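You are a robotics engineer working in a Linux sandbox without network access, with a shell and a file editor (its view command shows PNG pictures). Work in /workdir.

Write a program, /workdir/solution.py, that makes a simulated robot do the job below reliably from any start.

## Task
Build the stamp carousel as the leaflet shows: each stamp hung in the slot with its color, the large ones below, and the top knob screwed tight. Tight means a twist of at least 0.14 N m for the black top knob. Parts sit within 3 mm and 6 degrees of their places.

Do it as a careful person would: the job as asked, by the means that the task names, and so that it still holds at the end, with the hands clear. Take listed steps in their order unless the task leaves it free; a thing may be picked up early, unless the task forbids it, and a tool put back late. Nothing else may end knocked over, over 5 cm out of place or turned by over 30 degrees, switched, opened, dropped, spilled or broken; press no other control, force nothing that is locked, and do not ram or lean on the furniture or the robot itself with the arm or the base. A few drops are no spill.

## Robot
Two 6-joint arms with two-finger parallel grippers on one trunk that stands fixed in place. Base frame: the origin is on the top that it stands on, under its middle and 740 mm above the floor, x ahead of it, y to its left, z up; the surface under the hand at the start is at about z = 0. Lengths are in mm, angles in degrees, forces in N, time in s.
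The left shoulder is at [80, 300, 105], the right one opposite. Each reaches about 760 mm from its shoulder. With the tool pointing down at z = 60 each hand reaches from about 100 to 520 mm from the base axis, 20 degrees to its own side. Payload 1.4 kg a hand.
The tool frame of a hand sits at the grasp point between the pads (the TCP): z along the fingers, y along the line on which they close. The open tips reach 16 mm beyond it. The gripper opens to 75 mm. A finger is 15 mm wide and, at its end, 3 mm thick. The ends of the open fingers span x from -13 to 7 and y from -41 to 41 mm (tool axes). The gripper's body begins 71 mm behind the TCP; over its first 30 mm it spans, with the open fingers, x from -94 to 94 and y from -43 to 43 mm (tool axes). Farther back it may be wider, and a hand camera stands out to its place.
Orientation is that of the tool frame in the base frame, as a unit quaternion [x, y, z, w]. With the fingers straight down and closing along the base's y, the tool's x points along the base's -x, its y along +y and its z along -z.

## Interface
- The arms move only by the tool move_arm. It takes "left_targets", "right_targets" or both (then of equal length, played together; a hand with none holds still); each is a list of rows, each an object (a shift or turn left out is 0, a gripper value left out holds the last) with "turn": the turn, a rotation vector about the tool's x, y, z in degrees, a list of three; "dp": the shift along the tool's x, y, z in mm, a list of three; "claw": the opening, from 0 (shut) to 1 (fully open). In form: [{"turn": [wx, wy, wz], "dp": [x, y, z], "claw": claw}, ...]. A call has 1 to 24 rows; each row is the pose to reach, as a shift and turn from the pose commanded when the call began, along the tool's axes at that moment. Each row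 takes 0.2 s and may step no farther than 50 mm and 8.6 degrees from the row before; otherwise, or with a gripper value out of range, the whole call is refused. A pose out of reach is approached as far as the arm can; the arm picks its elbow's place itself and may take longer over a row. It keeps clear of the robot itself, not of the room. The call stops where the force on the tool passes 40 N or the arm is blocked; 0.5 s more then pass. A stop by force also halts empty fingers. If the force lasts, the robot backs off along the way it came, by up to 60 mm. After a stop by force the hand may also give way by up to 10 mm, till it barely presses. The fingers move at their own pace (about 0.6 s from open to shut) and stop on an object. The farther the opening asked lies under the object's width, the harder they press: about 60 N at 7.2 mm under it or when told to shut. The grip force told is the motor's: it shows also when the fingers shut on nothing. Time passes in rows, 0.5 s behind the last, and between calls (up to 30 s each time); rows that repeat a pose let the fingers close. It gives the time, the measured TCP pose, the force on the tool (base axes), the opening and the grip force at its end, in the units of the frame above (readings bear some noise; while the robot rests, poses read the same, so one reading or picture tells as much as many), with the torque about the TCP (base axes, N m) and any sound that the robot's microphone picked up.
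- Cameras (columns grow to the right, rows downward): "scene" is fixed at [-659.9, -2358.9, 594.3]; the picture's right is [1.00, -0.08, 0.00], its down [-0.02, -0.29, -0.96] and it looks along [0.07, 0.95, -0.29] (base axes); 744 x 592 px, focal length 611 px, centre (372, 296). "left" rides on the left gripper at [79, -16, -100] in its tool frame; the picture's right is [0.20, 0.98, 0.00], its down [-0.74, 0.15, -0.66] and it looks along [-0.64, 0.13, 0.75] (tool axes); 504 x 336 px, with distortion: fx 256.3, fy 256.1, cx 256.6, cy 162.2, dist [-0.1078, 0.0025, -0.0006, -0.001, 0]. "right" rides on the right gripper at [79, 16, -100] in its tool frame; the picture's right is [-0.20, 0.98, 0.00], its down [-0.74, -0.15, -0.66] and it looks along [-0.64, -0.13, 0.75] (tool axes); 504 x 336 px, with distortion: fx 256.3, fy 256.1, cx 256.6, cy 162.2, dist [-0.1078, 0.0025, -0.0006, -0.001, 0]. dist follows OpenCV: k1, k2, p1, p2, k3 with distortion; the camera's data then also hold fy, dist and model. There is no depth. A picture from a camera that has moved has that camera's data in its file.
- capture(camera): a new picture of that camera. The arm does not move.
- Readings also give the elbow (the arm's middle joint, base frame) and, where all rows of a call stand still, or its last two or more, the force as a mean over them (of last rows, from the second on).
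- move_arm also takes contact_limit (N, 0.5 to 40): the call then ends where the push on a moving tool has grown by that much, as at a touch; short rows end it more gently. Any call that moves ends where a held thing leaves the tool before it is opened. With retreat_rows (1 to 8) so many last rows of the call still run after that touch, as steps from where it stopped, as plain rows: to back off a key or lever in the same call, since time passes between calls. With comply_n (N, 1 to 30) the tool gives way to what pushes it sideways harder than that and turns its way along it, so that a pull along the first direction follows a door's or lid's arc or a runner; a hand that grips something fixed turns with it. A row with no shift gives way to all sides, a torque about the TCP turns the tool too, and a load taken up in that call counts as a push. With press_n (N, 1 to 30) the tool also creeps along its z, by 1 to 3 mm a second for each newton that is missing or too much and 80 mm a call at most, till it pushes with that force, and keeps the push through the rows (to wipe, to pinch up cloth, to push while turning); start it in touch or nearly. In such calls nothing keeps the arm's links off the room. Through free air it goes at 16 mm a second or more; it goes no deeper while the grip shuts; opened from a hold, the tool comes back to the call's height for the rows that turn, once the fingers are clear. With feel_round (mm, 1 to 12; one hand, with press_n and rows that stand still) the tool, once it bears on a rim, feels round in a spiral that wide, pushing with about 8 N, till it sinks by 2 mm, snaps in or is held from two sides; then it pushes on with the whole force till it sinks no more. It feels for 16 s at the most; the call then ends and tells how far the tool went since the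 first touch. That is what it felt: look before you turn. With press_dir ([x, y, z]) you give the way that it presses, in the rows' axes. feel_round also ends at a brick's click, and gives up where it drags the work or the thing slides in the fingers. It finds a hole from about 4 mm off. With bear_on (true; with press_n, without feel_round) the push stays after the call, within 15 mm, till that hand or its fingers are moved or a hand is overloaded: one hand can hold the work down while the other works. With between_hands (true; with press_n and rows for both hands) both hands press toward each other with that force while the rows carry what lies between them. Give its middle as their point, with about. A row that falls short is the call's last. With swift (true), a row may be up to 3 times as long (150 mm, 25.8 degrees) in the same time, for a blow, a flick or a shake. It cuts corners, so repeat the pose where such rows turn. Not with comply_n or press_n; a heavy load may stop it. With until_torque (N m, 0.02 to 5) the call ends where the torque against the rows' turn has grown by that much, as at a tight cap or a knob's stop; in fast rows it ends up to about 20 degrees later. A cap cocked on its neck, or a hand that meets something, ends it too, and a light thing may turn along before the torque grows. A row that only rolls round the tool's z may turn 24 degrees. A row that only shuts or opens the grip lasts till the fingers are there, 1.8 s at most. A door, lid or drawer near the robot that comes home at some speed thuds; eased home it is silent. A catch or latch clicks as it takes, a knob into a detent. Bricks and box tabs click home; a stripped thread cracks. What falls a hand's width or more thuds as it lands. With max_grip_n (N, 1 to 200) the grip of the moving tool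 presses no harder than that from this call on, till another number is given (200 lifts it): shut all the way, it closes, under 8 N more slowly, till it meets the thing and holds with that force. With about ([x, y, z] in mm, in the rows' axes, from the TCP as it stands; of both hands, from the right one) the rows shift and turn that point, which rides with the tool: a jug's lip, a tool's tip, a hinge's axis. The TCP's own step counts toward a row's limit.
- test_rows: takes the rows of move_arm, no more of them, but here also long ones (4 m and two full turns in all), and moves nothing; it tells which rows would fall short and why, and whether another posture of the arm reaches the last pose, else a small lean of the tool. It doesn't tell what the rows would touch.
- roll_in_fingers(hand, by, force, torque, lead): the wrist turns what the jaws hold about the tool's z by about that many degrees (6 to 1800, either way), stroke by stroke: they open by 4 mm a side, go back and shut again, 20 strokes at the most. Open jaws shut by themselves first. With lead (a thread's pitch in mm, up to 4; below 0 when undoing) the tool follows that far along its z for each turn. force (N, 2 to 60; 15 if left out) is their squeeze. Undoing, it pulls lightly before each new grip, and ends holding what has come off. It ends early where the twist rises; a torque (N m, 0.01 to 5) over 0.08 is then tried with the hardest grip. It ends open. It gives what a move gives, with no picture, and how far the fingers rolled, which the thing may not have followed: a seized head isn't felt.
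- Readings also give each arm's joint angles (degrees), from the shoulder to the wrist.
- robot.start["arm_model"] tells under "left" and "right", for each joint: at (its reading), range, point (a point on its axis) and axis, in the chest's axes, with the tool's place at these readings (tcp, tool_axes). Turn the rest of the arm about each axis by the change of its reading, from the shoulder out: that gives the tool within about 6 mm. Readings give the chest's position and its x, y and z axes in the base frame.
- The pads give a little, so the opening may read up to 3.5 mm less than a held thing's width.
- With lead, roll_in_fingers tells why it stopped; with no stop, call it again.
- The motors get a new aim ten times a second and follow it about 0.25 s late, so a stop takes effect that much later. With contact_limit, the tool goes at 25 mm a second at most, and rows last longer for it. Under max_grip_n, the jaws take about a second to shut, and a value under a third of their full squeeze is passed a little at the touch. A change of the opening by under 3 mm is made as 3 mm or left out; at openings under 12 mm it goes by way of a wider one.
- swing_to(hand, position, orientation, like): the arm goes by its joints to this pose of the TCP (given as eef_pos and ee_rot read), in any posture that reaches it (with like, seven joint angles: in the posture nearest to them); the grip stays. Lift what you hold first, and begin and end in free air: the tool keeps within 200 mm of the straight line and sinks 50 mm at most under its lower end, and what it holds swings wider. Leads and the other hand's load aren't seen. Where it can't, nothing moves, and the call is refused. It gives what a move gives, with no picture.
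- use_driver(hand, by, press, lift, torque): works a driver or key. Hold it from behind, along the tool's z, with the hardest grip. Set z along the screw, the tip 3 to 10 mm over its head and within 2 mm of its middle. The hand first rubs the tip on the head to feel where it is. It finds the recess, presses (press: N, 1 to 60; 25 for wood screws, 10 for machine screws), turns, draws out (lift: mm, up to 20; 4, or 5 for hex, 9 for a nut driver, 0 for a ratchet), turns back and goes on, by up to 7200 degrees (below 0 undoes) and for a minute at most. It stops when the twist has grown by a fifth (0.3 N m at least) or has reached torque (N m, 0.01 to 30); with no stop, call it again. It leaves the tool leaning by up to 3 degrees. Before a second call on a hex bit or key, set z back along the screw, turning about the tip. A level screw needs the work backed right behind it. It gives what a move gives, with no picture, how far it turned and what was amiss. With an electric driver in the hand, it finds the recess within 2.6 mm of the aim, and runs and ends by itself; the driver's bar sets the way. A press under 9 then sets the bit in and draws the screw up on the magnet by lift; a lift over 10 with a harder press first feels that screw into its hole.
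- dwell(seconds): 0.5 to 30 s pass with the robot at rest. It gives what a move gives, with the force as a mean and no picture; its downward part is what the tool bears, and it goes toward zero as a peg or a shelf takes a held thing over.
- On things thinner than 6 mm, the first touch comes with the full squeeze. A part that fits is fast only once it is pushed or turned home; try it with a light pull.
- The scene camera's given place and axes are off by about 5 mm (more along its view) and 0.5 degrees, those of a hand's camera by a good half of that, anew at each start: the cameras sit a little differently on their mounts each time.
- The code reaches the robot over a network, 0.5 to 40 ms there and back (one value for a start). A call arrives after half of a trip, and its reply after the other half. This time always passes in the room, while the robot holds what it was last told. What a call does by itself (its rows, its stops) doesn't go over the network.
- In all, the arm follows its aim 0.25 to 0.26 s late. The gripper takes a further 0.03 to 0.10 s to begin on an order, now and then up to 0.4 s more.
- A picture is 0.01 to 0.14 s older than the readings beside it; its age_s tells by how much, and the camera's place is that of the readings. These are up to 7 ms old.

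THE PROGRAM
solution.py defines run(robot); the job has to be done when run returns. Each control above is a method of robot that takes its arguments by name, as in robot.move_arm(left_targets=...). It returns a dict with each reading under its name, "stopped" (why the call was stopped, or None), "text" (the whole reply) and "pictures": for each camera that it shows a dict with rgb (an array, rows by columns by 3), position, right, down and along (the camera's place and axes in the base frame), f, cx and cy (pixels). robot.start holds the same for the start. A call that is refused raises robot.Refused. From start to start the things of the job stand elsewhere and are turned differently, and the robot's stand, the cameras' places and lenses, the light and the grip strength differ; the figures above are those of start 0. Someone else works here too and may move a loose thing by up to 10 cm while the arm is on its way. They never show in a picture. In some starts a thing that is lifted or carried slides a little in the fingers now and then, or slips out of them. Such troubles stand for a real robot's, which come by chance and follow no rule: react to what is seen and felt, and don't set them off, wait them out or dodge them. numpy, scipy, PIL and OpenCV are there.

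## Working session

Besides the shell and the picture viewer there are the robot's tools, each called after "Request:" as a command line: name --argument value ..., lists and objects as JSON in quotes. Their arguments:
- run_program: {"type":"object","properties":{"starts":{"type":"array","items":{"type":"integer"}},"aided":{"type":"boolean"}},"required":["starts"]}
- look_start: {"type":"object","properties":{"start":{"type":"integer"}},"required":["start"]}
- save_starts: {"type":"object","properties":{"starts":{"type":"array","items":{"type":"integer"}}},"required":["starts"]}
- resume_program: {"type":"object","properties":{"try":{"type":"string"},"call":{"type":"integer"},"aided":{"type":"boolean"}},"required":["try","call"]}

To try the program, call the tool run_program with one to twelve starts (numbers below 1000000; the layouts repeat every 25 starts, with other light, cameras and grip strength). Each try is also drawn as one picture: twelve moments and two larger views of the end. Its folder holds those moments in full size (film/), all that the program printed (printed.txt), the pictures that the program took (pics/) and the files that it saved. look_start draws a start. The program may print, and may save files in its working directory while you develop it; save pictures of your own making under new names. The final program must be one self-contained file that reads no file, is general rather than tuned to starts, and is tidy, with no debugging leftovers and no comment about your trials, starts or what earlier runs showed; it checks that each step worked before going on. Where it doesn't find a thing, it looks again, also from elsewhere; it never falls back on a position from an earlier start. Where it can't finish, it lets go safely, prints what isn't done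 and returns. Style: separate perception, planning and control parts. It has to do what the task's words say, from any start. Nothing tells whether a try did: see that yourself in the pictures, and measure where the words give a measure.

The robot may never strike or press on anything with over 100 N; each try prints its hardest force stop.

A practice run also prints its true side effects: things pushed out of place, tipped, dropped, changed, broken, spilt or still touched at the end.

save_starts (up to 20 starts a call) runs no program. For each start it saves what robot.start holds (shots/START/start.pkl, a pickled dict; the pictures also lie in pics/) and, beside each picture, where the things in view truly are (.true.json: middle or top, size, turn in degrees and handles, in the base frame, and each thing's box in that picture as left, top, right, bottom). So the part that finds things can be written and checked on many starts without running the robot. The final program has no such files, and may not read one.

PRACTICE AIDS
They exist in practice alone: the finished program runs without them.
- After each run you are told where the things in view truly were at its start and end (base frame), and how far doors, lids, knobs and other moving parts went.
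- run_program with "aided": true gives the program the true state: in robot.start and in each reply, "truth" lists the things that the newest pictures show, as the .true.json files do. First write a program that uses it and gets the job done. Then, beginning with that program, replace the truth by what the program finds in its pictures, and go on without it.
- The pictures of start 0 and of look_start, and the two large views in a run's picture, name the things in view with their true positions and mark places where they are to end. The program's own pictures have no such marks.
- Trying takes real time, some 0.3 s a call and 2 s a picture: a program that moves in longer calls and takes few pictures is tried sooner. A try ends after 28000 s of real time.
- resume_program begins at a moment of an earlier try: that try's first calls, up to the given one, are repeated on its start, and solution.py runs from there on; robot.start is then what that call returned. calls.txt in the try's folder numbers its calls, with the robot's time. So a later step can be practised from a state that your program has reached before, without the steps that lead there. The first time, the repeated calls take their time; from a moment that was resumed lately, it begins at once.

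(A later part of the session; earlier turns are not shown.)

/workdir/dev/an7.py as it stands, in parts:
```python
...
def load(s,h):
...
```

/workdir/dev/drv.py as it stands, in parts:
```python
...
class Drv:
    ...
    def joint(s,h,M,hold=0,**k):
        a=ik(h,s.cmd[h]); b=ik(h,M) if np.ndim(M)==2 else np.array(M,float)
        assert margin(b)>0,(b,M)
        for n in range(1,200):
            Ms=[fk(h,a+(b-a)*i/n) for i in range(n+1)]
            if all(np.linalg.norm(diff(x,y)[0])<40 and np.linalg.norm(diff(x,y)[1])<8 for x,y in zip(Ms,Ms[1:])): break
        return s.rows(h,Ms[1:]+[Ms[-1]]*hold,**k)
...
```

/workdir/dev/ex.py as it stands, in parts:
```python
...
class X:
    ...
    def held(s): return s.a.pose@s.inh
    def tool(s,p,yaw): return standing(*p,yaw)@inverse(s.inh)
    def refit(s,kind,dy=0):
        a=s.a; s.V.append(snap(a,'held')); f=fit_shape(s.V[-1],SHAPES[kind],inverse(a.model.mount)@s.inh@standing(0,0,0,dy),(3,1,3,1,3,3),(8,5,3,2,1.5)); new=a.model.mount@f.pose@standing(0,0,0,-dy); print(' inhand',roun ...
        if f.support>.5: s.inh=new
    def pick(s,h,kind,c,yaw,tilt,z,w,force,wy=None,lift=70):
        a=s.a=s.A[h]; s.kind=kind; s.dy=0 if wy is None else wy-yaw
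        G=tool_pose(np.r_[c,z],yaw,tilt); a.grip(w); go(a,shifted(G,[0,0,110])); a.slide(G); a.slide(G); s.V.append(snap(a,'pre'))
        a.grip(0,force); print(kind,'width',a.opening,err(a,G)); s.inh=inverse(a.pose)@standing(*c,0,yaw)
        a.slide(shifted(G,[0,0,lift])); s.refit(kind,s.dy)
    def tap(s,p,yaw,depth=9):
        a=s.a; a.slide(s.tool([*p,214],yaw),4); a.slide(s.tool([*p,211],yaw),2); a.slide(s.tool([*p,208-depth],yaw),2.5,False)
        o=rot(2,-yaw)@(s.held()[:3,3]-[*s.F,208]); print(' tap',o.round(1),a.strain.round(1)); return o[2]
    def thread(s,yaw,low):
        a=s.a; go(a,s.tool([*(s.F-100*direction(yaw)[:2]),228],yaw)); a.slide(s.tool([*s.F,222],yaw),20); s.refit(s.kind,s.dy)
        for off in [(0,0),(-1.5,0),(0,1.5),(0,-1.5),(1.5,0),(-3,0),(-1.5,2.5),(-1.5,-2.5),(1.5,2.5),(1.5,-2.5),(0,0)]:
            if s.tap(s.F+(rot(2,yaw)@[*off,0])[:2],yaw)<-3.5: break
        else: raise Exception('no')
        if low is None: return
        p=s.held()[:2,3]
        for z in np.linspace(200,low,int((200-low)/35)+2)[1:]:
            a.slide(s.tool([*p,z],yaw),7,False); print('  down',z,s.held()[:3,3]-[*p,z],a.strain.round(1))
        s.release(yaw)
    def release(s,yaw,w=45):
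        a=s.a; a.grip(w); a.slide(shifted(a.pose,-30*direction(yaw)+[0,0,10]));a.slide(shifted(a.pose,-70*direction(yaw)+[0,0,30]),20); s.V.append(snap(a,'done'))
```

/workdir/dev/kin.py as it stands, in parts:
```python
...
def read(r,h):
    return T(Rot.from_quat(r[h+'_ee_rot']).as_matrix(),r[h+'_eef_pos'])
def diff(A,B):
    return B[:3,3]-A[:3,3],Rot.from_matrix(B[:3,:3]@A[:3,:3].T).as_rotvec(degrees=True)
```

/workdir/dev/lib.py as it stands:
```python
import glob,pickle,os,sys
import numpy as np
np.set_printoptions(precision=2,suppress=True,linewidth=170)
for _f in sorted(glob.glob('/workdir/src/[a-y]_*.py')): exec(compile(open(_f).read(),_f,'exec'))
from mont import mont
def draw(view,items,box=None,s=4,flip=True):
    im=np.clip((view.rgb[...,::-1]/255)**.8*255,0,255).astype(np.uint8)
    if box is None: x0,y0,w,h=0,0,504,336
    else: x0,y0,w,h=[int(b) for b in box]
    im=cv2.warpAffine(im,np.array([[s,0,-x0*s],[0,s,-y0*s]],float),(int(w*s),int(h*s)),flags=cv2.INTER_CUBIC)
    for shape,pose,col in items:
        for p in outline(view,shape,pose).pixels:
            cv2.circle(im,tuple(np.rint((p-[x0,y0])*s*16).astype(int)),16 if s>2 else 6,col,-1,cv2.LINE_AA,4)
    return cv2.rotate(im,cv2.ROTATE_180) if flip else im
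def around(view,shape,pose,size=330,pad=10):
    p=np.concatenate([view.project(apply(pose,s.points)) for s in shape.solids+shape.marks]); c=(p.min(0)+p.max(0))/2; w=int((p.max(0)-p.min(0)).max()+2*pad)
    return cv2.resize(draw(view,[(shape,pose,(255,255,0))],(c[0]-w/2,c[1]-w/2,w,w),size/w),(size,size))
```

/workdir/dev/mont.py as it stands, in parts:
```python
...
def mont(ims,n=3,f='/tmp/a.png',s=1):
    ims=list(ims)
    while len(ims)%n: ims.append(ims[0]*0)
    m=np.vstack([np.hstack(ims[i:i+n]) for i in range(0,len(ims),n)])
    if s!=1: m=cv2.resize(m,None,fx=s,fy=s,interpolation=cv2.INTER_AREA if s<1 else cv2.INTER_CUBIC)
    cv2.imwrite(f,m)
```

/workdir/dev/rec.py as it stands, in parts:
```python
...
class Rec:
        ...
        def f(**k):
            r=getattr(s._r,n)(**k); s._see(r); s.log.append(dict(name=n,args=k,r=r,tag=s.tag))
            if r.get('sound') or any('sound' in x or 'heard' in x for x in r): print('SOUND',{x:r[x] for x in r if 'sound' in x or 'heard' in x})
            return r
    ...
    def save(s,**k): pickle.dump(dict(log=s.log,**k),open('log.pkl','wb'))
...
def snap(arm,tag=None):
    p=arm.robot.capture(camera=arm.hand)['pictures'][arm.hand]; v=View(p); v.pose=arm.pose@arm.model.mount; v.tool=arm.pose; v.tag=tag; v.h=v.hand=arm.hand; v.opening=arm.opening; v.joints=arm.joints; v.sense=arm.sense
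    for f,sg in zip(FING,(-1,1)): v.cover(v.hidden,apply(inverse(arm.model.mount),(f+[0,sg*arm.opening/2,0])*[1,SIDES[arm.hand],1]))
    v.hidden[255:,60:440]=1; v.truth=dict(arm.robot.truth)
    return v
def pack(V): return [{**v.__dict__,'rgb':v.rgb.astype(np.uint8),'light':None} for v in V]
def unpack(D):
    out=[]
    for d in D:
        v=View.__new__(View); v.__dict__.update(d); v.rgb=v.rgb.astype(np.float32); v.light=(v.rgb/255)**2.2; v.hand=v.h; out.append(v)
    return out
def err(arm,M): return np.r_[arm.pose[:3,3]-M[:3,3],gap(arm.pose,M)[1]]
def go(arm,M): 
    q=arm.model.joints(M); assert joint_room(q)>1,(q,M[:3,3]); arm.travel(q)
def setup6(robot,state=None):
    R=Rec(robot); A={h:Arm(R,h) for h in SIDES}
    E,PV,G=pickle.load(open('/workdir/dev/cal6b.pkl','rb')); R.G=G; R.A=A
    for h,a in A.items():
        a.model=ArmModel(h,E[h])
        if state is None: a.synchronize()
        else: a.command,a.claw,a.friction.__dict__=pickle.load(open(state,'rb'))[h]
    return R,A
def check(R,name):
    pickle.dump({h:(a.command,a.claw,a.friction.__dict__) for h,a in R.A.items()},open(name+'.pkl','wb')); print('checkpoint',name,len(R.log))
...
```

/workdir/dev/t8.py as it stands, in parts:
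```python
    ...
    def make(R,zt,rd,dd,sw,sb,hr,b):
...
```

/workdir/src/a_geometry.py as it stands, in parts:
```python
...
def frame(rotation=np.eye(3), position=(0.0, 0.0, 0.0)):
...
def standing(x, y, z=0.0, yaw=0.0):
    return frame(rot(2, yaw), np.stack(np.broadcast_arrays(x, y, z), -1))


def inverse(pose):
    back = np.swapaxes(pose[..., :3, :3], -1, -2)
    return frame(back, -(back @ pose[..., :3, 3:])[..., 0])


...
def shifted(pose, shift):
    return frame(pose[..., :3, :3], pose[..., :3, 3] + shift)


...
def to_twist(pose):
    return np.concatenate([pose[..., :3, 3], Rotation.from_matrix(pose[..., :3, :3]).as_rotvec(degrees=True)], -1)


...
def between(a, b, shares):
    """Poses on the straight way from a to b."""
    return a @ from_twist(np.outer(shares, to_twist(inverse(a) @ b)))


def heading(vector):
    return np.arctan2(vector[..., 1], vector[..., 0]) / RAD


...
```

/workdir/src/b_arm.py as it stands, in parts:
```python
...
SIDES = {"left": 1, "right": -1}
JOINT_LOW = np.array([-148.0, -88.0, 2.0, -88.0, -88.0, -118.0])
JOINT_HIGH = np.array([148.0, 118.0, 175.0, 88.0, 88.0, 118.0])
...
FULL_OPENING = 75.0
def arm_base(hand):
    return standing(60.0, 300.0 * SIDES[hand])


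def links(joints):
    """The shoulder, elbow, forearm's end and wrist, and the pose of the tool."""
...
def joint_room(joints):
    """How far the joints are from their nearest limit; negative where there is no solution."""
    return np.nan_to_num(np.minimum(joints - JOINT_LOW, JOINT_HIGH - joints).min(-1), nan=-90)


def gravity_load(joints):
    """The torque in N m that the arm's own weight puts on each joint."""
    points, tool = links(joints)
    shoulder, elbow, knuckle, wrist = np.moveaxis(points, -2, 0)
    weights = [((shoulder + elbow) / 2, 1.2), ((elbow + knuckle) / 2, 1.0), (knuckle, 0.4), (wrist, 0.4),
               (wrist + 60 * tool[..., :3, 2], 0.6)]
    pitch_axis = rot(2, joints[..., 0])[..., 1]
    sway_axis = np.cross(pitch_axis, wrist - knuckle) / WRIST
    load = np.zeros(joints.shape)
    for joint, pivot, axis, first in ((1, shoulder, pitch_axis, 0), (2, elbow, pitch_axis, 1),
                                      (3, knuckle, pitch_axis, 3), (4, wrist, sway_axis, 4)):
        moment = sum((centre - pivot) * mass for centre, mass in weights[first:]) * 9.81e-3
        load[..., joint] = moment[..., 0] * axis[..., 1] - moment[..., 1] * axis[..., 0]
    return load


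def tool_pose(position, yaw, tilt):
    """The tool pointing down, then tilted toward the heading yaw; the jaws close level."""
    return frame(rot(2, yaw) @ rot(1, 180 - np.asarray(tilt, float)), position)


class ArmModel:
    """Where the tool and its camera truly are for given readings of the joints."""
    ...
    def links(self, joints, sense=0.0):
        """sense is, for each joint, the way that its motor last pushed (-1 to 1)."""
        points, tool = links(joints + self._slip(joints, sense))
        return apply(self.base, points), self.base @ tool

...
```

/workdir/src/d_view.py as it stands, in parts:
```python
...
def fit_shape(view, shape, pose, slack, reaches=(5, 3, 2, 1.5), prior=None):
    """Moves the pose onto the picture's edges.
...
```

```bash
cd /workdir; python - <<'E'
p='src/b_arm.py'; s=open(p).read()
s=s.replace('''def gravity_load(joints):
    """The torque in N m that the arm's own weight puts on each joint."""''','''def gravity_load(joints, own=1.0, payload=0.0):
    """The torque in N m on each joint from the arm's own weight and from a payload in kg."""''')
s=s.replace('''               (wrist + 60 * tool[..., :3, 2], 0.6)]
''','''               (wrist + 60 * tool[..., :3, 2], 0.6)]
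    weights = [(centre, own * mass) for centre, mass in weights] + [(tool[..., :3, 3], payload)]
''')
open(p,'w').write(s)
E
cat > src/k_control.py <<'E'


# ======================================================================================
# Control: moving a soft arm precisely
# ======================================================================================

class Trouble(Exception):
    """A step did not work; the caller may try again."""


class Stopped(Trouble):
    """The robot ended a move before its last row."""


class Friction:
    """How far each joint trails its command, learned from the moves made."""

    USUAL = np.array([[0.42, 0.0, 0.0], [0.38, 0.15, -0.1], [0.45, 0.13, -0.25],
                      [0.95, 0.38, -0.05], [0.9, 0.8, 0.0], [0.7, 0.0, 0.0]])
    FIRMNESS = np.diag([2.0, 40.0, 3.0])
    SOFTNESS = np.array([0.72, 0.72, 0.72, 5.7, 5.7, 5.7])

    def __init__(self):
        self.normal = np.tile(self.FIRMNESS, (6, 1, 1))
        self.moment = self.USUAL @ self.FIRMNESS
        self.terms = self.USUAL.copy()
        self.payload = 0.0

    def band(self, joints):
        """The middle and half the width of the range of commands at which a joint stays put."""
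        sag = self.SOFTNESS * gravity_load(joints, 0, self.payload)
        return self.terms[:, 2] - sag, self.terms[:, 0] + self.terms[:, 1] * abs(gravity_load(joints))

    def learn(self, joints, short, sense):
        """Takes in by how much the joints that moved in this sense fell short."""
        causes = np.stack([sense, sense * abs(gravity_load(joints)), np.ones(6)], 1)
        causes *= ((sense != 0) & (abs(short) < 0.7))[:, None]
        self.normal += causes[:, :, None] * causes[:, None]
        self.moment += causes * (np.sum(causes * self.terms, 1) + short)[:, None]
        self.terms = np.linalg.solve(self.normal, self.moment[..., None])[..., 0]


def paced(path, speed, ease):
    """Rows along a path of joints, about speed mm each; with ease they die down at the end."""
    steps = np.maximum(np.linalg.norm(np.diff(links(path)[1][:, :3, 3], axis=0), axis=1),
                       5 * abs(np.diff(path, axis=0)).max(1))
    length = np.r_[0, np.cumsum(steps + 1e-6)]
    places, step = [0.0], 0.0
    while places[-1] < length[-1]:
        left = length[-1] - places[-1]
        step = min(speed, step + 14, 0.42 * left + 0.25 if ease else 0.6 * left + 5)
        places.append(places[-1] + step)
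    return np.stack([np.interp(places[1:], length, joint) for joint in path.T], 1)


class Arm:
    """One arm: its readings, its model and the moves that it can make."""

    ROWS, ROW_SHIFT, ROW_TURN = 24, 48.0, 8.3

    def __init__(self, robot, hand, model):
        self.robot, self.hand, self.model = robot, hand, model
        self.friction = Friction()
        self.claw, self.sense = 1.0, np.zeros(6)
        self._read(robot.start)
        self.command = self.joints.copy()

    def _read(self, reply):
        """Takes the joints from all that tells about them: their own readings and the tool's pose."""
        angles, side = reply[f"{self.hand}_joint angles"], -SIDES[self.hand]
        joints = np.array([side * angles[0], angles[1], angles[3], angles[4], side * (angles[5] - 90),
                           side * angles[6]])
        told = frame(Rotation.from_quat(reply[f"{self.hand}_ee_rot"]).as_matrix(), reply[f"{self.hand}_eef_pos"])
        misses = to_twist(inverse(arm_base(self.hand) @ links(joints + 0.01 * np.eye(7, 6, -1))[1]) @ told)
        slope = (misses[0] - misses[1:]).T / 0.01
        self.joints = joints + np.linalg.solve(slope.T @ slope + 2.5 * np.eye(6), slope.T @ misses[0])
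        self.opening = reply[f"{self.hand}_width"]
        self.reply = reply

    @property
    def pose(self):
        return self.model.tool(self.joints, self.sense)

    @property
    def strain(self):
        """Each joint's push as a share of its friction: beyond 1, something holds it back."""
        middle, half = self.friction.band(self.joints)
        return (self.command - self.joints - middle) / half

    def synchronize(self):
        """Makes the robot's commanded pose a known one, where the arm is."""
        self.command = np.clip(self.joints + self.friction.band(self.joints)[0], JOINT_LOW + 1, JOINT_HIGH - 1)
        pose = arm_base(self.hand) @ links(self.command)[1]
        self._read(self.robot.swing_to(hand=self.hand, position=pose[:3, 3].tolist(),
                                       orientation=Rotation.from_matrix(pose[:3, :3]).as_quat().tolist()))

    def _rows(self, commands):
        steps = to_twist(inverse(links(self.command)[1]) @ links(commands)[1])
        return {f"{self.hand}_targets": [{"dp": step[:3].tolist(), "turn": step[3:].tolist(), "claw": self.claw}
                                         for step in steps]}

    def send(self, commands, **options):
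        """Plays these joint commands, a row for each, and more where a step is too long for one."""
        rows = [self.command]
        for command in np.clip(commands, JOINT_LOW + 0.3, JOINT_HIGH - 0.3):
            shift, turn = gap(*links([rows[-1], command])[1])
            count = int(1.05 * max(shift / self.ROW_SHIFT, turn / self.ROW_TURN)) + 1
            rows.extend(np.linspace(rows[-1], command, count + 1)[1:])
        for end in range(len(rows), 1, -self.ROWS)[::-1]:
            batch = rows[max(end - self.ROWS, 1):end]
            reply = self.robot.move_arm(**self._rows(batch), **options)
            self._read(reply)
            self.command = batch[-1]
            hindrance = reply["stopped"] or next((reply[key] for key in reply if "out of reach" in key), None)
            if hindrance:
                self.synchronize()
                raise Stopped(hindrance)

    def follow(self, path, speed=38.0, end="rest"):
        """Leads the joints along the path, each command ahead of them by their friction.

        It ends at "rest", eased in with the joints relaxed, the same after a "touch" that may
        have held it back, still pushing ("push"), or just "roughly".
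        """
        rows = paced(np.vstack([self.joints, path]), speed, end in ("rest", "touch"))
        moves = np.diff(rows, axis=0, prepend=[self.joints])
        pushes = [np.clip(self.strain, -1, 1)]
        for move in moves:
            pushes.append(np.clip(pushes[-1] + move / 0.2, -1, 1))
            self.sense = np.clip(self.sense + move / 0.2, -1, 1)
        middle, half = self.friction.band(rows)
        commands = rows + middle + half * pushes[1:]
        if end in ("rest", "touch"):
            commands = np.vstack([commands, commands[-1] - np.outer([0, 0.5, 1], half[-1] * pushes[-1])])
        self.send(commands)
        if end == "rest":
            slid = abs(moves[-8:].sum(0)) > 0.7
            self.friction.learn(self.joints, rows[-1] - self.joints, np.rint(pushes[-1]) * slid)

    def joints_along(self, poses):
        """The readings at which the tool is at these poses, when it comes there along them."""
        moves = np.diff(self.model.joints(poses), axis=0, prepend=[self.model.joints(self.pose)])
        path = self.model.joints(poses, np.clip(self.sense + np.cumsum(moves, 0) / 0.2, -1, 1))
        if joint_room(path).min() < 0:
            raise Trouble("out of reach")
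        return path

    def slide(self, *poses, speed=10.0, end="rest"):
        """Moves the tool through the poses on straight lines."""
        lines = [between(a, b, np.linspace(0, 1, int(sum(gap(a, b)) / 8) + 2)[1:])
                 for a, b in zip((self.pose,) + poses, poses)]
        self.follow(self.joints_along(np.concatenate(lines)), speed, end)

    def grip(self, opening, force=200):
        self.claw = float(np.clip(opening / FULL_OPENING, 0, 1))
        self.send([self.command], max_grip_n=force)
E
python - <<'E'
p='/workdir/dev/rec.py'; s=open(p).read()
s=s.replace("A={h:Arm(R,h) for h in SIDES}\n    E,PV,G=pickle.load(open('/workdir/dev/cal6b.pkl','rb')); R.G=G; R.A=A","E,PV,G=pickle.load(open('/workdir/dev/cal6b.pkl','rb')); A={h:Arm(R,h,ArmModel(h,E[h])) for h in SIDES}; R.G=G; R.A=A")
s=s.replace("        else: a.command,a.claw,a.friction.__dict__=pickle.load(open(state,'rb'))[h]","        else:\n            a.command,a.claw,f=pickle.load(open(state,'rb'))[h]\n            if 'payload' in f: a.friction.__dict__=f")
s=s.replace("def go(arm,M): ","def go(arm,M,end='roughly'): ").replace("arm.travel(q)","arm.follow([q],end=end)")
open(p,'w').write(s)
p='/workdir/dev/ex.py'; s=open(p).read()
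s=s.replace("a.slide(G); a.slide(G); s.V","a.slide(G); print(' at',err(a,G)); s.V")
s=s.replace("a.slide(s.tool([*p,214],yaw),4); a.slide(s.tool([*p,211],yaw),2); a.slide(s.tool([*p,208-depth],yaw),2.5,False)","a.slide(s.tool([*p,216],yaw),s.tool([*p,211],yaw),speed=5); print('  hover',s.held()[:3,3]-[*p,211]); a.slide(s.tool([*p,208-depth],yaw),speed=2.5,end='push')")
s=s.replace("yaw),20)","yaw),speed=20)").replace(",7,False)",",speed=7,end='touch')").replace("30]),20)","30]),speed=20)")
open(p,'w').write(s)
E
cat > solution.py <<'E'
import sys
sys.path.insert(0,'/workdir/dev')
from ex import *
def run(robot):
    R,A=setup6(robot,'/workdir/runs/011_start6/small.pkl'); x=X(R,A,[337.4,-17.4]); rng=np.random.default_rng(2)
    try:
        for k in range(12):
            a=A['right' if k%2 else 'left']; s=SIDES[a.hand]
            while 1:
                M=tool_pose([rng.uniform(260,470),s*rng.uniform(260,400),100],rng.uniform(-50,50),rng.uniform(5,45))
                if joint_room(a.model.joints(np.array([M,shifted(M,[0,0,50])]))).min()>6: break
            go(a,shifted(M,[0,0,50]),'rest'); e=[err(a,shifted(M,[0,0,50]))]; a.slide(M); e.append(err(a,M)); a.slide(M); e.append(err(a,M)); a.grip(0,25); e.append(err(a,M)); a.grip(50); print(*e)
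        for a in A.values(): print(a.friction.terms.T)
        go(A['left'],tool_pose([300,260,170],-10,20))
        x.pick('left','collar',[101.2,70.6],-100,30,18.5,48,25,lift=120); go(x.a,tool_pose([200,120,250],-50,30)); x.thread(-48,189); go(x.a,tool_pose([300,260,170],-10,20))
        x.pick('right','knob',[337,-310.9],0,40,31,50,25); go(x.a,tool_pose([300,-200,260],20,40)); x.a.slide(x.tool([*x.F,218],95),speed=20); x.refit('knob'); check(R,'knob')
        pickle.dump(x.inh,open('inh.pkl','wb'))
        a=x.a
        for z in (210,206,202,198,194):
            a.slide(x.tool([*x.F,z],95),speed=2,end='push'); print(z,x.held()[:3,3],a.strain.round(1))
        x.V.append(snap(a)); check(R,'on')
    finally: R.save(V=pack(x.V))
E
python -c "import solution"
```

```text
(no output)
```

Request:
resume_program --try "011_start6" --call 159 --aided true

```text
start 6: the program ran to its end; ended at 428 s after 96 calls; force stops 0; side effects: sc knob is still touched; picture: runs/014_start6/film.png
truly, at the start (base frame, mm): long wooden sleeve middle [389.0, -147.0, 33.0], turned -24.0 degrees; large stamp wheel middle [454.0, 260.0, 15.0], turned -80.0 degrees; large red stamp middle [286.0, 144.0, 32.0], turned 24.0 degrees; large blue stamp middle [277.0, 347.0, 32.0], turned 88.0 degrees; large purple stamp middle [188.0, 199.0, 32.0], turned 134.0 degrees; large green stamp middle [417.0, 412.0, 32.0], turned 13.0 degrees; large pink stamp middle [180.0, 258.0, 32.0], turned 84.0 degrees; large orange stamp middle [215.0, 81.0, 32.0], turned -63.0 degrees; short wooden sleeve middle [460.0, 92.0, 23.0], turned 71.0 degrees; small stamp wheel middle [454.0, -294.0, 15.0], turned -5.0 degrees; small black stamp middle [226.0, -165.0, 29.0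], turned 141.0 degrees; small orange stamp middle [486.0, -47.0, 29.0], turned -144.0 degrees; small green stamp middle [140.0, -298.0, 29.0], turned -172.0 degrees; small red stamp middle [279.0, -108.0, 29.0], turned 112.0 degrees; small blue stamp middle [159.0, -49.0, 29.0], turned -54.0 degrees; small yellow stamp middle [340.0, -104.0, 29.0], turned -54.0 degrees
truly, at the end (base frame, mm): large stamp wheel middle [335.0, -10.0, 98.0], turned -122.0 degrees; large red stamp middle [286.0, 144.0, 32.0], turned 24.0 degrees; large blue stamp middle [277.0, 347.0, 32.0], turned 88.0 degrees; large yellow stamp middle [214.0, 419.0, 32.0], turned -128.0 degrees; large purple stamp middle [188.0, 199.0, 32.0], turned 134.0 degrees; large green stamp middle [417.0, 412.0, 32.0], turned 13.0 degrees; large pink stamp middle [180.0, 258.0, 32.0], turned 84.0 degrees; large teal stamp middle [152.0, 417.0, 32.0], turned -136.0 degrees; large orange stamp middle [215.0, 81.0, 32.0], turned -63.0 degrees; small stamp wheel middle [335.0, -10.0, 173.0], turned 65.0 degrees; small black stamp middle [226.0, -165.0, 29.0], turned 141.0 degrees; small orange stamp middle [486.0, -47.0, 29.0], turned -144.0 degrees; small green stamp middle [140.0, -298.0, 29.0], turned -172.0 degrees; small red stamp middle [279.0, -108.0, 29.0], turned 112.0 degrees; small blue stamp middle [159.0, -49.0, 29.0], turned -54.0 degrees; small yellow stamp middle [340.0, -104.0, 29.0], turned -54.0 degrees
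[ 2.32 -3.21 -0.24  1.  ] [-0.35  0.56  0.69  0.18] [-0.34  1.29 -1.02  0.3 ] [-0.31  1.54 -0.9   0.32]
[2.18 1.18 0.19 0.85] [ 0.18 -0.12  0.08  0.13] [ 0.12 -0.59  0.03  0.17] [ 0.1  -0.8   0.15  0.21]
[ 0.83 -0.05  1.39  0.65] [0.1  0.61 0.37 0.4 ] [0.24 0.89 0.51 0.29] [0.33 0.64 0.51 0.27]
[ 0.21 -1.57 -0.37  0.52] [-0.84  0.12 -0.72  0.34] [ 0.31 -0.37  0.08  0.22] [0.61 0.35 0.2  0.15]
[-0.15  0.85  0.2   0.31] [ 0.39 -0.51  1.5   0.22] [-0.44  0.02 -0.59  0.24] [-0.43  0.13 -0.48  0.28]
[ 1.08 -0.94  1.58  0.51] [ 0.99 -0.85  1.32  0.48] [ 0.35 -1.88 -0.25  0.24] [ 0.45 -1.7  -0.16  0.19]
[-2.9   0.67 -4.61  0.87] [ 0.18 -0.43  0.35  0.24] [ 0.04 -0.88  0.14  0.38] [ 0.03 -0.79  0.11  0.37]
[ 0.39 -3.23  0.33  0.7 ] [-0.01 -0.85  0.5   0.12] [0.42 0.43 0.68 0.23] [ 0.4  -0.07  0.86  0.21]
[ 1.35 -1.49 -0.2   0.58] [-0.45 -0.16  1.41  0.23] [-0.52  0.55 -0.33  0.46] [-0.45  1.17 -0.46  0.43]
[ 0.55 -3.14  0.89  0.75] [ 1.08 -0.87  0.74  0.2 ] [ 0.98 -0.4   0.66  0.19] [ 1.06 -0.79  0.75  0.21]
[ 0.29  2.97 -0.03  0.43] [ 0.06 -0.11  0.73  0.22] [ 0.1  -0.39  0.85  0.36] [ 0.29 -0.3   0.96  0.37]
[ 1.6  -0.97  0.32  0.45] [ 0.97 -0.61  1.21  0.07] [ 0.96 -0.05  0.43  0.2 ] [ 0.95 -0.43  0.43  0.19]
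[[ 0.57  0.32  0.44  1.06  1.19  0.8 ]
 [ 0.    0.14  0.13  0.38  0.8   0.  ]
 [-0.02 -0.13 -0.19 -0.03 -0.01 -0.04]]
[[ 0.46  0.41  0.47  1.03  0.81  0.84]
 [ 0.    0.15  0.13  0.38  0.8   0.  ]
 [ 0.09 -0.15 -0.18  0.09  0.04  0.1 ]]
 at [0.21 0.22 1.75 0.19]
collar width 25.2 [-0.12  0.01  1.73  0.21]
 inhand 0.99 75 [-1.65 -0.46  0.19  0.29  0.48 -0.57]
 inhand 0.91 76 [ 0.43 -0.   -0.24 -0.29 -0.26 -0.19]
  hover [ 0.62  0.36 -3.02]
 tap [-0.1  0.4 -8.3] [-1.  -1.   1.2 -1.1 -0.9 -0.7]
  down 189.0 [-0.63  0.79 -1.59] [ 0.1 -0.  -0.2 -0.1  0.1  0.4]
 at [0.44 0.63 0.17 0.28]
knob width 28.1 [0.38 0.17 0.32 0.22]
 inhand 0.93 74 [ 1.23  0.15 -0.29 -0.06  1.67 -0.34]
 inhand 0.77 73 [-0.4   0.17  0.7   0.03 -2.28  0.01]
checkpoint knob 90
210 [336.4  -18.73 207.77] [ 1.   0.9  0.8 -1.2  1.   1.2]
206 [336.26 -17.86 204.38] [ 0.7 -0.9  0.6 -0.9  0.4  0.6]
202 [336.36 -17.66 203.93] [-0.6 -1.1  1.6 -1.5 -1.3 -1.4]
198 [335.97 -17.24 203.65] [-0.9 -0.9  1.8 -1.5 -0.7 -1.4]
194 [336.25 -17.04 203.34] [-0.1 -0.4  1.5 -1.   1.6 -1.4]
checkpoint on 96
```

```bash
cd /workdir; head -22 runs/014_start6/printed.txt
```

```text
[ 2.32 -3.21 -0.24  1.  ] [-0.35  0.56  0.69  0.18] [-0.34  1.29 -1.02  0.3 ] [-0.31  1.54 -0.9   0.32]
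[2.18 1.18 0.19 0.85] [ 0.18 -0.12  0.08  0.13] [ 0.12 -0.59  0.03  0.17] [ 0.1  -0.8   0.15  0.21]
[ 0.83 -0.05  1.39  0.65] [0.1  0.61 0.37 0.4 ] [0.24 0.89 0.51 0.29] [0.33 0.64 0.51 0.27]
[ 0.21 -1.57 -0.37  0.52] [-0.84  0.12 -0.72  0.34] [ 0.31 -0.37  0.08  0.22] [0.61 0.35 0.2  0.15]
[-0.15  0.85  0.2   0.31] [ 0.39 -0.51  1.5   0.22] [-0.44  0.02 -0.59  0.24] [-0.43  0.13 -0.48  0.28]
[ 1.08 -0.94  1.58  0.51] [ 0.99 -0.85  1.32  0.48] [ 0.35 -1.88 -0.25  0.24] [ 0.45 -1.7  -0.16  0.19]
[-2.9   0.67 -4.61  0.87] [ 0.18 -0.43  0.35  0.24] [ 0.04 -0.88  0.14  0.38] [ 0.03 -0.79  0.11  0.37]
[ 0.39 -3.23  0.33  0.7 ] [-0.01 -0.85  0.5   0.12] [0.42 0.43 0.68 0.23] [ 0.4  -0.07  0.86  0.21]
[ 1.35 -1.49 -0.2   0.58] [-0.45 -0.16  1.41  0.23] [-0.52  0.55 -0.33  0.46] [-0.45  1.17 -0.46  0.43]
[ 0.55 -3.14  0.89  0.75] [ 1.08 -0.87  0.74  0.2 ] [ 0.98 -0.4   0.66  0.19] [ 1.06 -0.79  0.75  0.21]
[ 0.29  2.97 -0.03  0.43] [ 0.06 -0.11  0.73  0.22] [ 0.1  -0.39  0.85  0.36] [ 0.29 -0.3   0.96  0.37]
[ 1.6  -0.97  0.32  0.45] [ 0.97 -0.61  1.21  0.07] [ 0.96 -0.05  0.43  0.2 ] [ 0.95 -0.43  0.43  0.19]
[[ 0.57  0.32  0.44  1.06  1.19  0.8 ]
 [ 0.    0.14  0.13  0.38  0.8   0.  ]
 [-0.02 -0.13 -0.19 -0.03 -0.01 -0.04]]
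[[ 0.46  0.41  0.47  1.03  0.81  0.84]
 [ 0.    0.15  0.13  0.38  0.8   0.  ]
 [ 0.09 -0.15 -0.18  0.09  0.04  0.1 ]]
 at [0.21 0.22 1.75 0.19]
collar width 25.2 [-0.12  0.01  1.73  0.21]
 inhand 0.99 75 [-1.65 -0.46  0.19  0.29  0.48 -0.57]
 inhand 0.91 76 [ 0.43 -0.   -0.24 -0.29 -0.26 -0.19]
```

```bash
cd /workdir; cat > solution.py <<'E'
import sys
sys.path.insert(0,'/workdir/dev')
from ex import *
def run(robot):
    R,A=setup6(robot,'/workdir/runs/014_start6/on.pkl'); x=X(R,A,[336.6,-17.4]); a=x.a=A['right']; x.inh=pickle.load(open('/workdir/runs/014_start6/inh.pkl','rb'))
    try:
        z=a.pose[2,3]; hi,lo=95,-4
        def arc(y0,y1,z,p): return [tool_pose([*p,z],y,40) for y in np.linspace(y0,y1,12)]
        off=(inverse(standing(*x.F,0,95))@a.pose)[:3,3]; print(off)
        def tp(y,z): return standing(*x.F,0,y)@tool_pose([off[0],off[1],z],0,40)
        zk=204
        for k in range(45):
            a.follow(a.joints_along(np.array([tp(y,zk+off[2]-203.3-1.5) for y in np.linspace(hi,lo,25)])),30,'push')
            st=a.strain; yaw=heading(a.pose[:3,2]); p=x.held()[:3,3]
            a.send([a.joints+a.friction.band(a.joints)[0]])
            a.grip(40)
            a.follow(a.joints_along(np.array([tp(y,zk+off[2]-203.3) for y in np.linspace(lo,hi,25)])),38)
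            v=snap(a); f=fit_shape(v,SHAPES['knob'],inverse(v.pose)@standing(*x.F,zk),(2,2,3,1,1,1)); K=v.pose@f.pose; zk=K[2,3]
            if k%5==0: x.V.append(v)
            print(k,st.round(1),round(yaw,1),p.round(1),'knob',K[:3,3].round(1),round(f.support,2),[R.truth[n]['yaw'] for n in('large stamp wheel','small stamp wheel','carousel foot') if n in R.truth])
            if zk<196.8: check(R,f'k{k}')
            a.grip(0,20); x.inh=inverse(a.pose)@standing(*x.F,zk,0)
            if k>3 and zk<196.8:
                n=globals().get('n',0)+1; globals()['n']=n
                if n>5: break
    finally: R.save(V=pack(x.V))
E
python -c "import solution"; tail -1 runs/014_start6/calls.txt
```

```text
255 428.4 s capture
```

Request:
resume_program --try "014_start6" --call 255 --aided true

```text
start 6: the program crashed; ended at 749 s after 156 calls; force stops 0; side effects: none; picture: runs/015_start6/film.png
truly, at the start (base frame, mm): long wooden sleeve middle [389.0, -147.0, 33.0], turned -24.0 degrees; large stamp wheel middle [454.0, 260.0, 15.0], turned -80.0 degrees; large red stamp middle [286.0, 144.0, 32.0], turned 24.0 degrees; large blue stamp middle [277.0, 347.0, 32.0], turned 88.0 degrees; large purple stamp middle [188.0, 199.0, 32.0], turned 134.0 degrees; large green stamp middle [417.0, 412.0, 32.0], turned 13.0 degrees; large pink stamp middle [180.0, 258.0, 32.0], turned 84.0 degrees; large orange stamp middle [215.0, 81.0, 32.0], turned -63.0 degrees; short wooden sleeve middle [460.0, 92.0, 23.0], turned 71.0 degrees; small stamp wheel middle [454.0, -294.0, 15.0], turned -5.0 degrees; small black stamp middle [226.0, -165.0, 29.0], turned 141.0 degrees; small orange stamp middle [486.0, -47.0, 29.0], turned -144.0 degrees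; small green stamp middle [140.0, -298.0, 29.0], turned -172.0 degrees; small red stamp middle [279.0, -108.0, 29.0], turned 112.0 degrees; small blue stamp middle [159.0, -49.0, 29.0], turned -54.0 degrees; small yellow stamp middle [340.0, -104.0, 29.0], turned -54.0 degrees
truly, at the end (base frame, mm): long wooden sleeve middle [334.0, -15.0, 51.0], turned -28.0 degrees; large stamp wheel middle [333.0, -14.0, 98.0], turned -127.0 degrees; large red stamp middle [286.0, 144.0, 32.0], turned 24.0 degrees; large blue stamp middle [277.0, 347.0, 32.0], turned 88.0 degrees; large yellow stamp middle [214.0, 419.0, 32.0], turned -128.0 degrees; large purple stamp middle [188.0, 199.0, 32.0], turned 134.0 degrees; large green stamp middle [417.0, 412.0, 32.0], turned 13.0 degrees; large pink stamp middle [180.0, 258.0, 32.0], turned 84.0 degrees; large teal stamp middle [152.0, 417.0, 32.0], turned -136.0 degrees; large orange stamp middle [215.0, 81.0, 32.0], turned -63.0 degrees; short wooden sleeve middle [334.0, -15.0, 136.0], turned 56.0 degrees; small stamp wheel middle [333.0, -15.0, 173.0], turned 60.0 degrees; small black stamp middle [226.0, -165.0, 29.0], turned 141.0 degrees; small orange stamp middle [486.0, -47.0, 29.0], turned -144.0 degrees; small green stamp middle [140.0, -298.0, 29.0], turned -172.0 degrees; small red stamp middle [279.0, -108.0, 29.0], turned 112.0 degrees
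122.0, 65.0]
6 [ 0.5  1.1 -1.1  1.3  0.9  2. ] -3.3 [335.9 -17.6 201.2] knob [336.6 -15.9 202. ] 0.83 [-122.0, 65.0]
7 [ 0.3  1.1 -1.1  1.4  0.7  2. ] -3.4 [336.7 -17.  201.3] knob [336.2 -15.6 201.9] 0.81 [-122.0, 65.0]
8 [ 0.6  1.2 -1.3  1.4  1.   2. ] -3.2 [336.2 -17.1 201.2] knob [336.4 -15.4 201.2] 0.83 [-122.0, 65.0]
9 [ 0.7  1.  -1.   1.1  1.2  2.4] -3.1 [336.1 -17.  200.2] knob [336.7 -15.2 200.8] 0.84 [-122.0, 65.0]
10 [ 0.7  1.2 -1.5  1.4  1.2  2.5] -3.0 [336.8 -17.2 199.9] knob [336.2 -15.2 200.6] 0.77 [-122.0, 65.0]
11 [ 0.8  1.  -1.   1.2  1.1  1.6] -3.5 [336.1 -17.1 200.1] knob [336.3 -15.5 200.3] 0.86 [-122.0, 65.0]
12 [ 0.5  1.1 -1.1  1.   1.1  1.9] -3.2 [336.3 -17.4 199.5] knob [336.3 -15.4 199.7] 0.79 [-122.0, 65.0]
13 [ 0.4  1.1 -1.1  1.3  0.8  2.1] -3.4 [335.6 -17.5 199. ] knob [335.9 -16.1 200.2] 0.82 [-122.0, 65.0]
14 [ 0.5  1.  -1.4  1.5  0.8  1.6] -3.6 [336.1 -17.1 199.3] knob [336.6 -15.7 198.9] 0.77 [-122.0, 65.0]
15 [ 0.5  1.1 -1.1  1.4  0.7  2.2] -3.2 [336.1 -17.3 198.3] knob [336.  -15.8 199.2] 0.85 [-122.0, 65.0]
16 [ 0.8  1.  -1.1  1.4  0.9  1.9] -3.4 [336.2 -17.1 198.5] knob [336.6 -16.1 198.7] 0.8 [-122.0, 65.0]
17 [ 0.6  1.  -0.9  1.   0.9  1.8] -3.4 [336.5 -17.1 198. ] knob [336.1 -15.3 198.6] 0.76 [-122.0, 65.0]
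18 [ 0.4  1.1 -1.3  1.4  0.7  1.7] -3.6 [335.7 -17.5 197.8] knob [336.1 -15.4 198.2] 0.8 [-122.0, 65.0]
19 [ 0.6  1.1 -1.1  1.5  0.8  2.1] -3.3 [336.3 -17.  197.3] knob [335.6 -15.8 197.9] 0.78 [-122.0, 65.0]
20 [ 0.6  1.  -0.9  1.1  1.   1.8] -3.5 [335.6 -17.4 197.1] knob [335.8 -15.  197.2] 0.82 [-122.0, 65.0]
21 [ 0.5  1.2 -1.3  1.4  1.   2.7] -2.9 [335.4 -17.5 196.6] knob [335.8 -15.6 197. ] 0.85 [-122.0, 65.0]
Traceback (most recent call last):
  File "solution.py", line 13, in run
    a.follow(a.joints_along(np.array([tp(y,zk+off[2]-203.3-1.5) for y in np.linspace(hi,lo,25)])),30,'push')
    ~~~~~~~~^^^^^^^^^^^^^^^^^^^^^^^^^^^^^^^^^^^^^^^^^^^^^^^^^^^^^^^^^^^^^^^^^^^^^^^^^^^^^^^^^^^^^^^^^^^^^^^^
  File "/workdir/src/k_control.py", line 135, in follow
    self.send(commands)
    ~~~~~~~~~^^^^^^^^^^
  File "/workdir/src/k_control.py", line 117, in send
    raise Stopped(hindrance)
lib.Stopped: stopped in row 16 (right hand): the held thing left the tool; the commanded pose is now the measured one
```

```bash
cd /workdir; cat runs/015_start6/printed.txt
```

```text
[ -0.91  -0.64 234.86]
0 [ 0.8  1.2 -1.4  1.8  0.6  2.3] -3.5 [338.  -17.2 203.9] knob [335.8 -15.9 204.1] 0.71 [-122.0, 65.0]
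1 [ 0.7  0.9 -0.6  0.6  1.1  1.6] -3.5 [335.9 -17.4 203.2] knob [335.9 -16.1 204. ] 0.78 [-122.0, 65.0]
2 [ 0.5  1.1 -1.3  1.2  0.9  2. ] -3.4 [336.2 -17.4 202.9] knob [336.4 -16.3 203.6] 0.77 [-122.0, 65.0]
3 [ 0.6  1.1 -1.3  1.3  0.9  2. ] -3.4 [336.5 -17.2 202.9] knob [336.5 -15.8 203.1] 0.77 [-122.0, 65.0]
4 [ 0.7  1.1 -1.   1.3  1.1  2.1] -3.3 [336.1 -17.1 202.4] knob [336.5 -15.5 202.6] 0.8 [-122.0, 65.0]
5 [ 0.4  1.1 -1.   1.1  0.6  1.7] -3.6 [336.5 -17.3 201.6] knob [336.7 -16.  202. ] 0.81 [-122.0, 65.0]
6 [ 0.5  1.1 -1.1  1.3  0.9  2. ] -3.3 [335.9 -17.6 201.2] knob [336.6 -15.9 202. ] 0.83 [-122.0, 65.0]
7 [ 0.3  1.1 -1.1  1.4  0.7  2. ] -3.4 [336.7 -17.  201.3] knob [336.2 -15.6 201.9] 0.81 [-122.0, 65.0]
8 [ 0.6  1.2 -1.3  1.4  1.   2. ] -3.2 [336.2 -17.1 201.2] knob [336.4 -15.4 201.2] 0.83 [-122.0, 65.0]
9 [ 0.7  1.  -1.   1.1  1.2  2.4] -3.1 [336.1 -17.  200.2] knob [336.7 -15.2 200.8] 0.84 [-122.0, 65.0]
10 [ 0.7  1.2 -1.5  1.4  1.2  2.5] -3.0 [336.8 -17.2 199.9] knob [336.2 -15.2 200.6] 0.77 [-122.0, 65.0]
11 [ 0.8  1.  -1.   1.2  1.1  1.6] -3.5 [336.1 -17.1 200.1] knob [336.3 -15.5 200.3] 0.86 [-122.0, 65.0]
12 [ 0.5  1.1 -1.1  1.   1.1  1.9] -3.2 [336.3 -17.4 199.5] knob [336.3 -15.4 199.7] 0.79 [-122.0, 65.0]
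13 [ 0.4  1.1 -1.1  1.3  0.8  2.1] -3.4 [335.6 -17.5 199. ] knob [335.9 -16.1 200.2] 0.82 [-122.0, 65.0]
14 [ 0.5  1.  -1.4  1.5  0.8  1.6] -3.6 [336.1 -17.1 199.3] knob [336.6 -15.7 198.9] 0.77 [-122.0, 65.0]
15 [ 0.5  1.1 -1.1  1.4  0.7  2.2] -3.2 [336.1 -17.3 198.3] knob [336.  -15.8 199.2] 0.85 [-122.0, 65.0]
16 [ 0.8  1.  -1.1  1.4  0.9  1.9] -3.4 [336.2 -17.1 198.5] knob [336.6 -16.1 198.7] 0.8 [-122.0, 65.0]
17 [ 0.6  1.  -0.9  1.   0.9  1.8] -3.4 [336.5 -17.1 198. ] knob [336.1 -15.3 198.6] 0.76 [-122.0, 65.0]
18 [ 0.4  1.1 -1.3  1.4  0.7  1.7] -3.6 [335.7 -17.5 197.8] knob [336.1 -15.4 198.2] 0.8 [-122.0, 65.0]
19 [ 0.6  1.1 -1.1  1.5  0.8  2.1] -3.3 [336.3 -17.  197.3] knob [335.6 -15.8 197.9] 0.78 [-122.0, 65.0]
20 [ 0.6  1.  -0.9  1.1  1.   1.8] -3.5 [335.6 -17.4 197.1] knob [335.8 -15.  197.2] 0.82 [-122.0, 65.0]
21 [ 0.5  1.2 -1.3  1.4  1.   2.7] -2.9 [335.4 -17.5 196.6] knob [335.8 -15.6 197. ] 0.85 [-122.0, 65.0]
Traceback (most recent call last):
  File "solution.py", line 13, in run
    a.follow(a.joints_along(np.array([tp(y,zk+off[2]-203.3-1.5) for y in np.linspace(hi,lo,25)])),30,'push')
    ~~~~~~~~^^^^^^^^^^^^^^^^^^^^^^^^^^^^^^^^^^^^^^^^^^^^^^^^^^^^^^^^^^^^^^^^^^^^^^^^^^^^^^^^^^^^^^^^^^^^^^^^
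  File "/workdir/src/k_control.py", line 135, in follow
    self.send(commands)
    ~~~~~~~~~^^^^^^^^^^
  File "/workdir/src/k_control.py", line 117, in send
    raise Stopped(hindrance)
lib.Stopped: stopped in row 16 (right hand): the held thing left the tool; the commanded pose is now the measured one
```

```bash
cd /workdir/dev; cat > t11.py <<'E'
from rec import *
L=pickle.load(open('../runs/015_start6/log.pkl','rb')); 
for l in L['log'][-10:]:
    r=l['r']
    if 'right_eef_pos' in r: print(l['name'],len(l['args'].get('right_targets',[])),r['clock'],r['right_eef_pos'],r['right_joint angles'],r['right_width'],r['right_finger_force'],r['right_wrist_force'],r['right_wrist_torque'],r['stopped'])
print([(t['name'],t['centre'],t['yaw'],t.get('tilt')) for t in L['log'][-2]['r']['truth'] if 'wheel' in t['name']])
V=unpack(L['V']); mont([draw(v,[],s=1) for v in V[::2]],3)
E
python t11.py; ls ../runs/015_start6 ../runs/015_start6/film; tail -8 ../runs/015_start6/calls.txt
```

```text
move_arm 1 729.8 [335.3, -5.4, 238.1] [36.9, 14.7, 0.0, 66.9, 72.5, 53.6, -53.3] 28.1 16.7 [2.1, 0.2, 1.7] [0.01, -0.01, -0.01] None
move_arm 19 734.1 [330.6, -4.3, 234.3] [55.5, 13.8, 0.0, 67.9, 71.3, 120.3, 48.1] 28.1 16.0 [-1.5, -7.3, 0.3] [-0.06, 0.06, 0.36] None
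move_arm 1 734.8 [331.0, -4.8, 234.6] [55.5, 13.8, 0.0, 67.9, 71.3, 120.5, 48.3] 28.1 16.4 [-0.6, -2.3, -0.3] [0.06, -0.03, 0.04] None
move_arm 1 735.8 [330.8, -4.7, 234.7] [55.5, 13.8, 0.0, 67.9, 71.3, 120.5, 48.2] 40.1 0.0 [-0.2, -1.0, -0.2] [0.02, 0.02, -0.03] None
move_arm 4 737.2 [334.7, -9.4, 237.5] [51.8, 6.3, 0.0, 78.1, 58.8, 109.4, 28.0] 40.1 0.0 [2.1, 5.7, 4.9] [-0.08, 0.05, -0.12] None
move_arm 24 742.5 [336.2, -5.3, 236.0] [36.8, 14.6, 0.0, 67.6, 71.9, 53.5, -53.7] 40.1 0.0 [0.5, 0.6, 0.2] [0.01, -0.01, 0.02] None
move_arm 1 744.1 [335.9, -5.7, 236.0] [36.8, 14.6, 0.0, 67.6, 72.1, 53.4, -53.7] 28.3 16.8 [1.4, 2.0, 0.3] [-0.01, 0.0, -0.05] None
move_arm 19 748.7 [344.4, -7.8, 241.6] [53.3, 9.3, 0.0, 74.1, 61.6, 117.5, 36.5] 0.0 0.1 [0.3, 0.1, -0.5] [-0.09, 0.0, 0.02] stopped in row 16 (right hand): the held thing left the tool; the commanded pose is now the measured one
swing_to 0 749.4 [344.4, -7.8, 241.7] [53.3, 9.3, 0.0, 74.1, 61.6, 117.5, 36.5] 0.0 0.1 [-0.1, -2.0, -2.0] [0.04, -0.01, 0.04] None
[('large stamp wheel', [333.0, -14.0, 98.0], -127.0, 0), ('small stamp wheel', [333.0, -15.0, 173.0], 60.0, 0)]
../runs/015_start6:
calls.txt
film
film.png
log.pkl
pics
printed.txt
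solution.py

../runs/015_start6/film:
00_196s.png
01_218s.png
02_257s.png
03_286s.png
04_321s.png
05_357s.png
06_420s.png
07_470s.png
08_527s.png
09_587s.png
10_691s.png
11_749s.png
404 734.8 s move_arm
405 735.8 s move_arm
406 737.2 s move_arm
407 742.5 s move_arm
408 742.6 s capture
409 744.1 s move_arm
410 748.7 s move_arm
411 749.4 s swing_to
```

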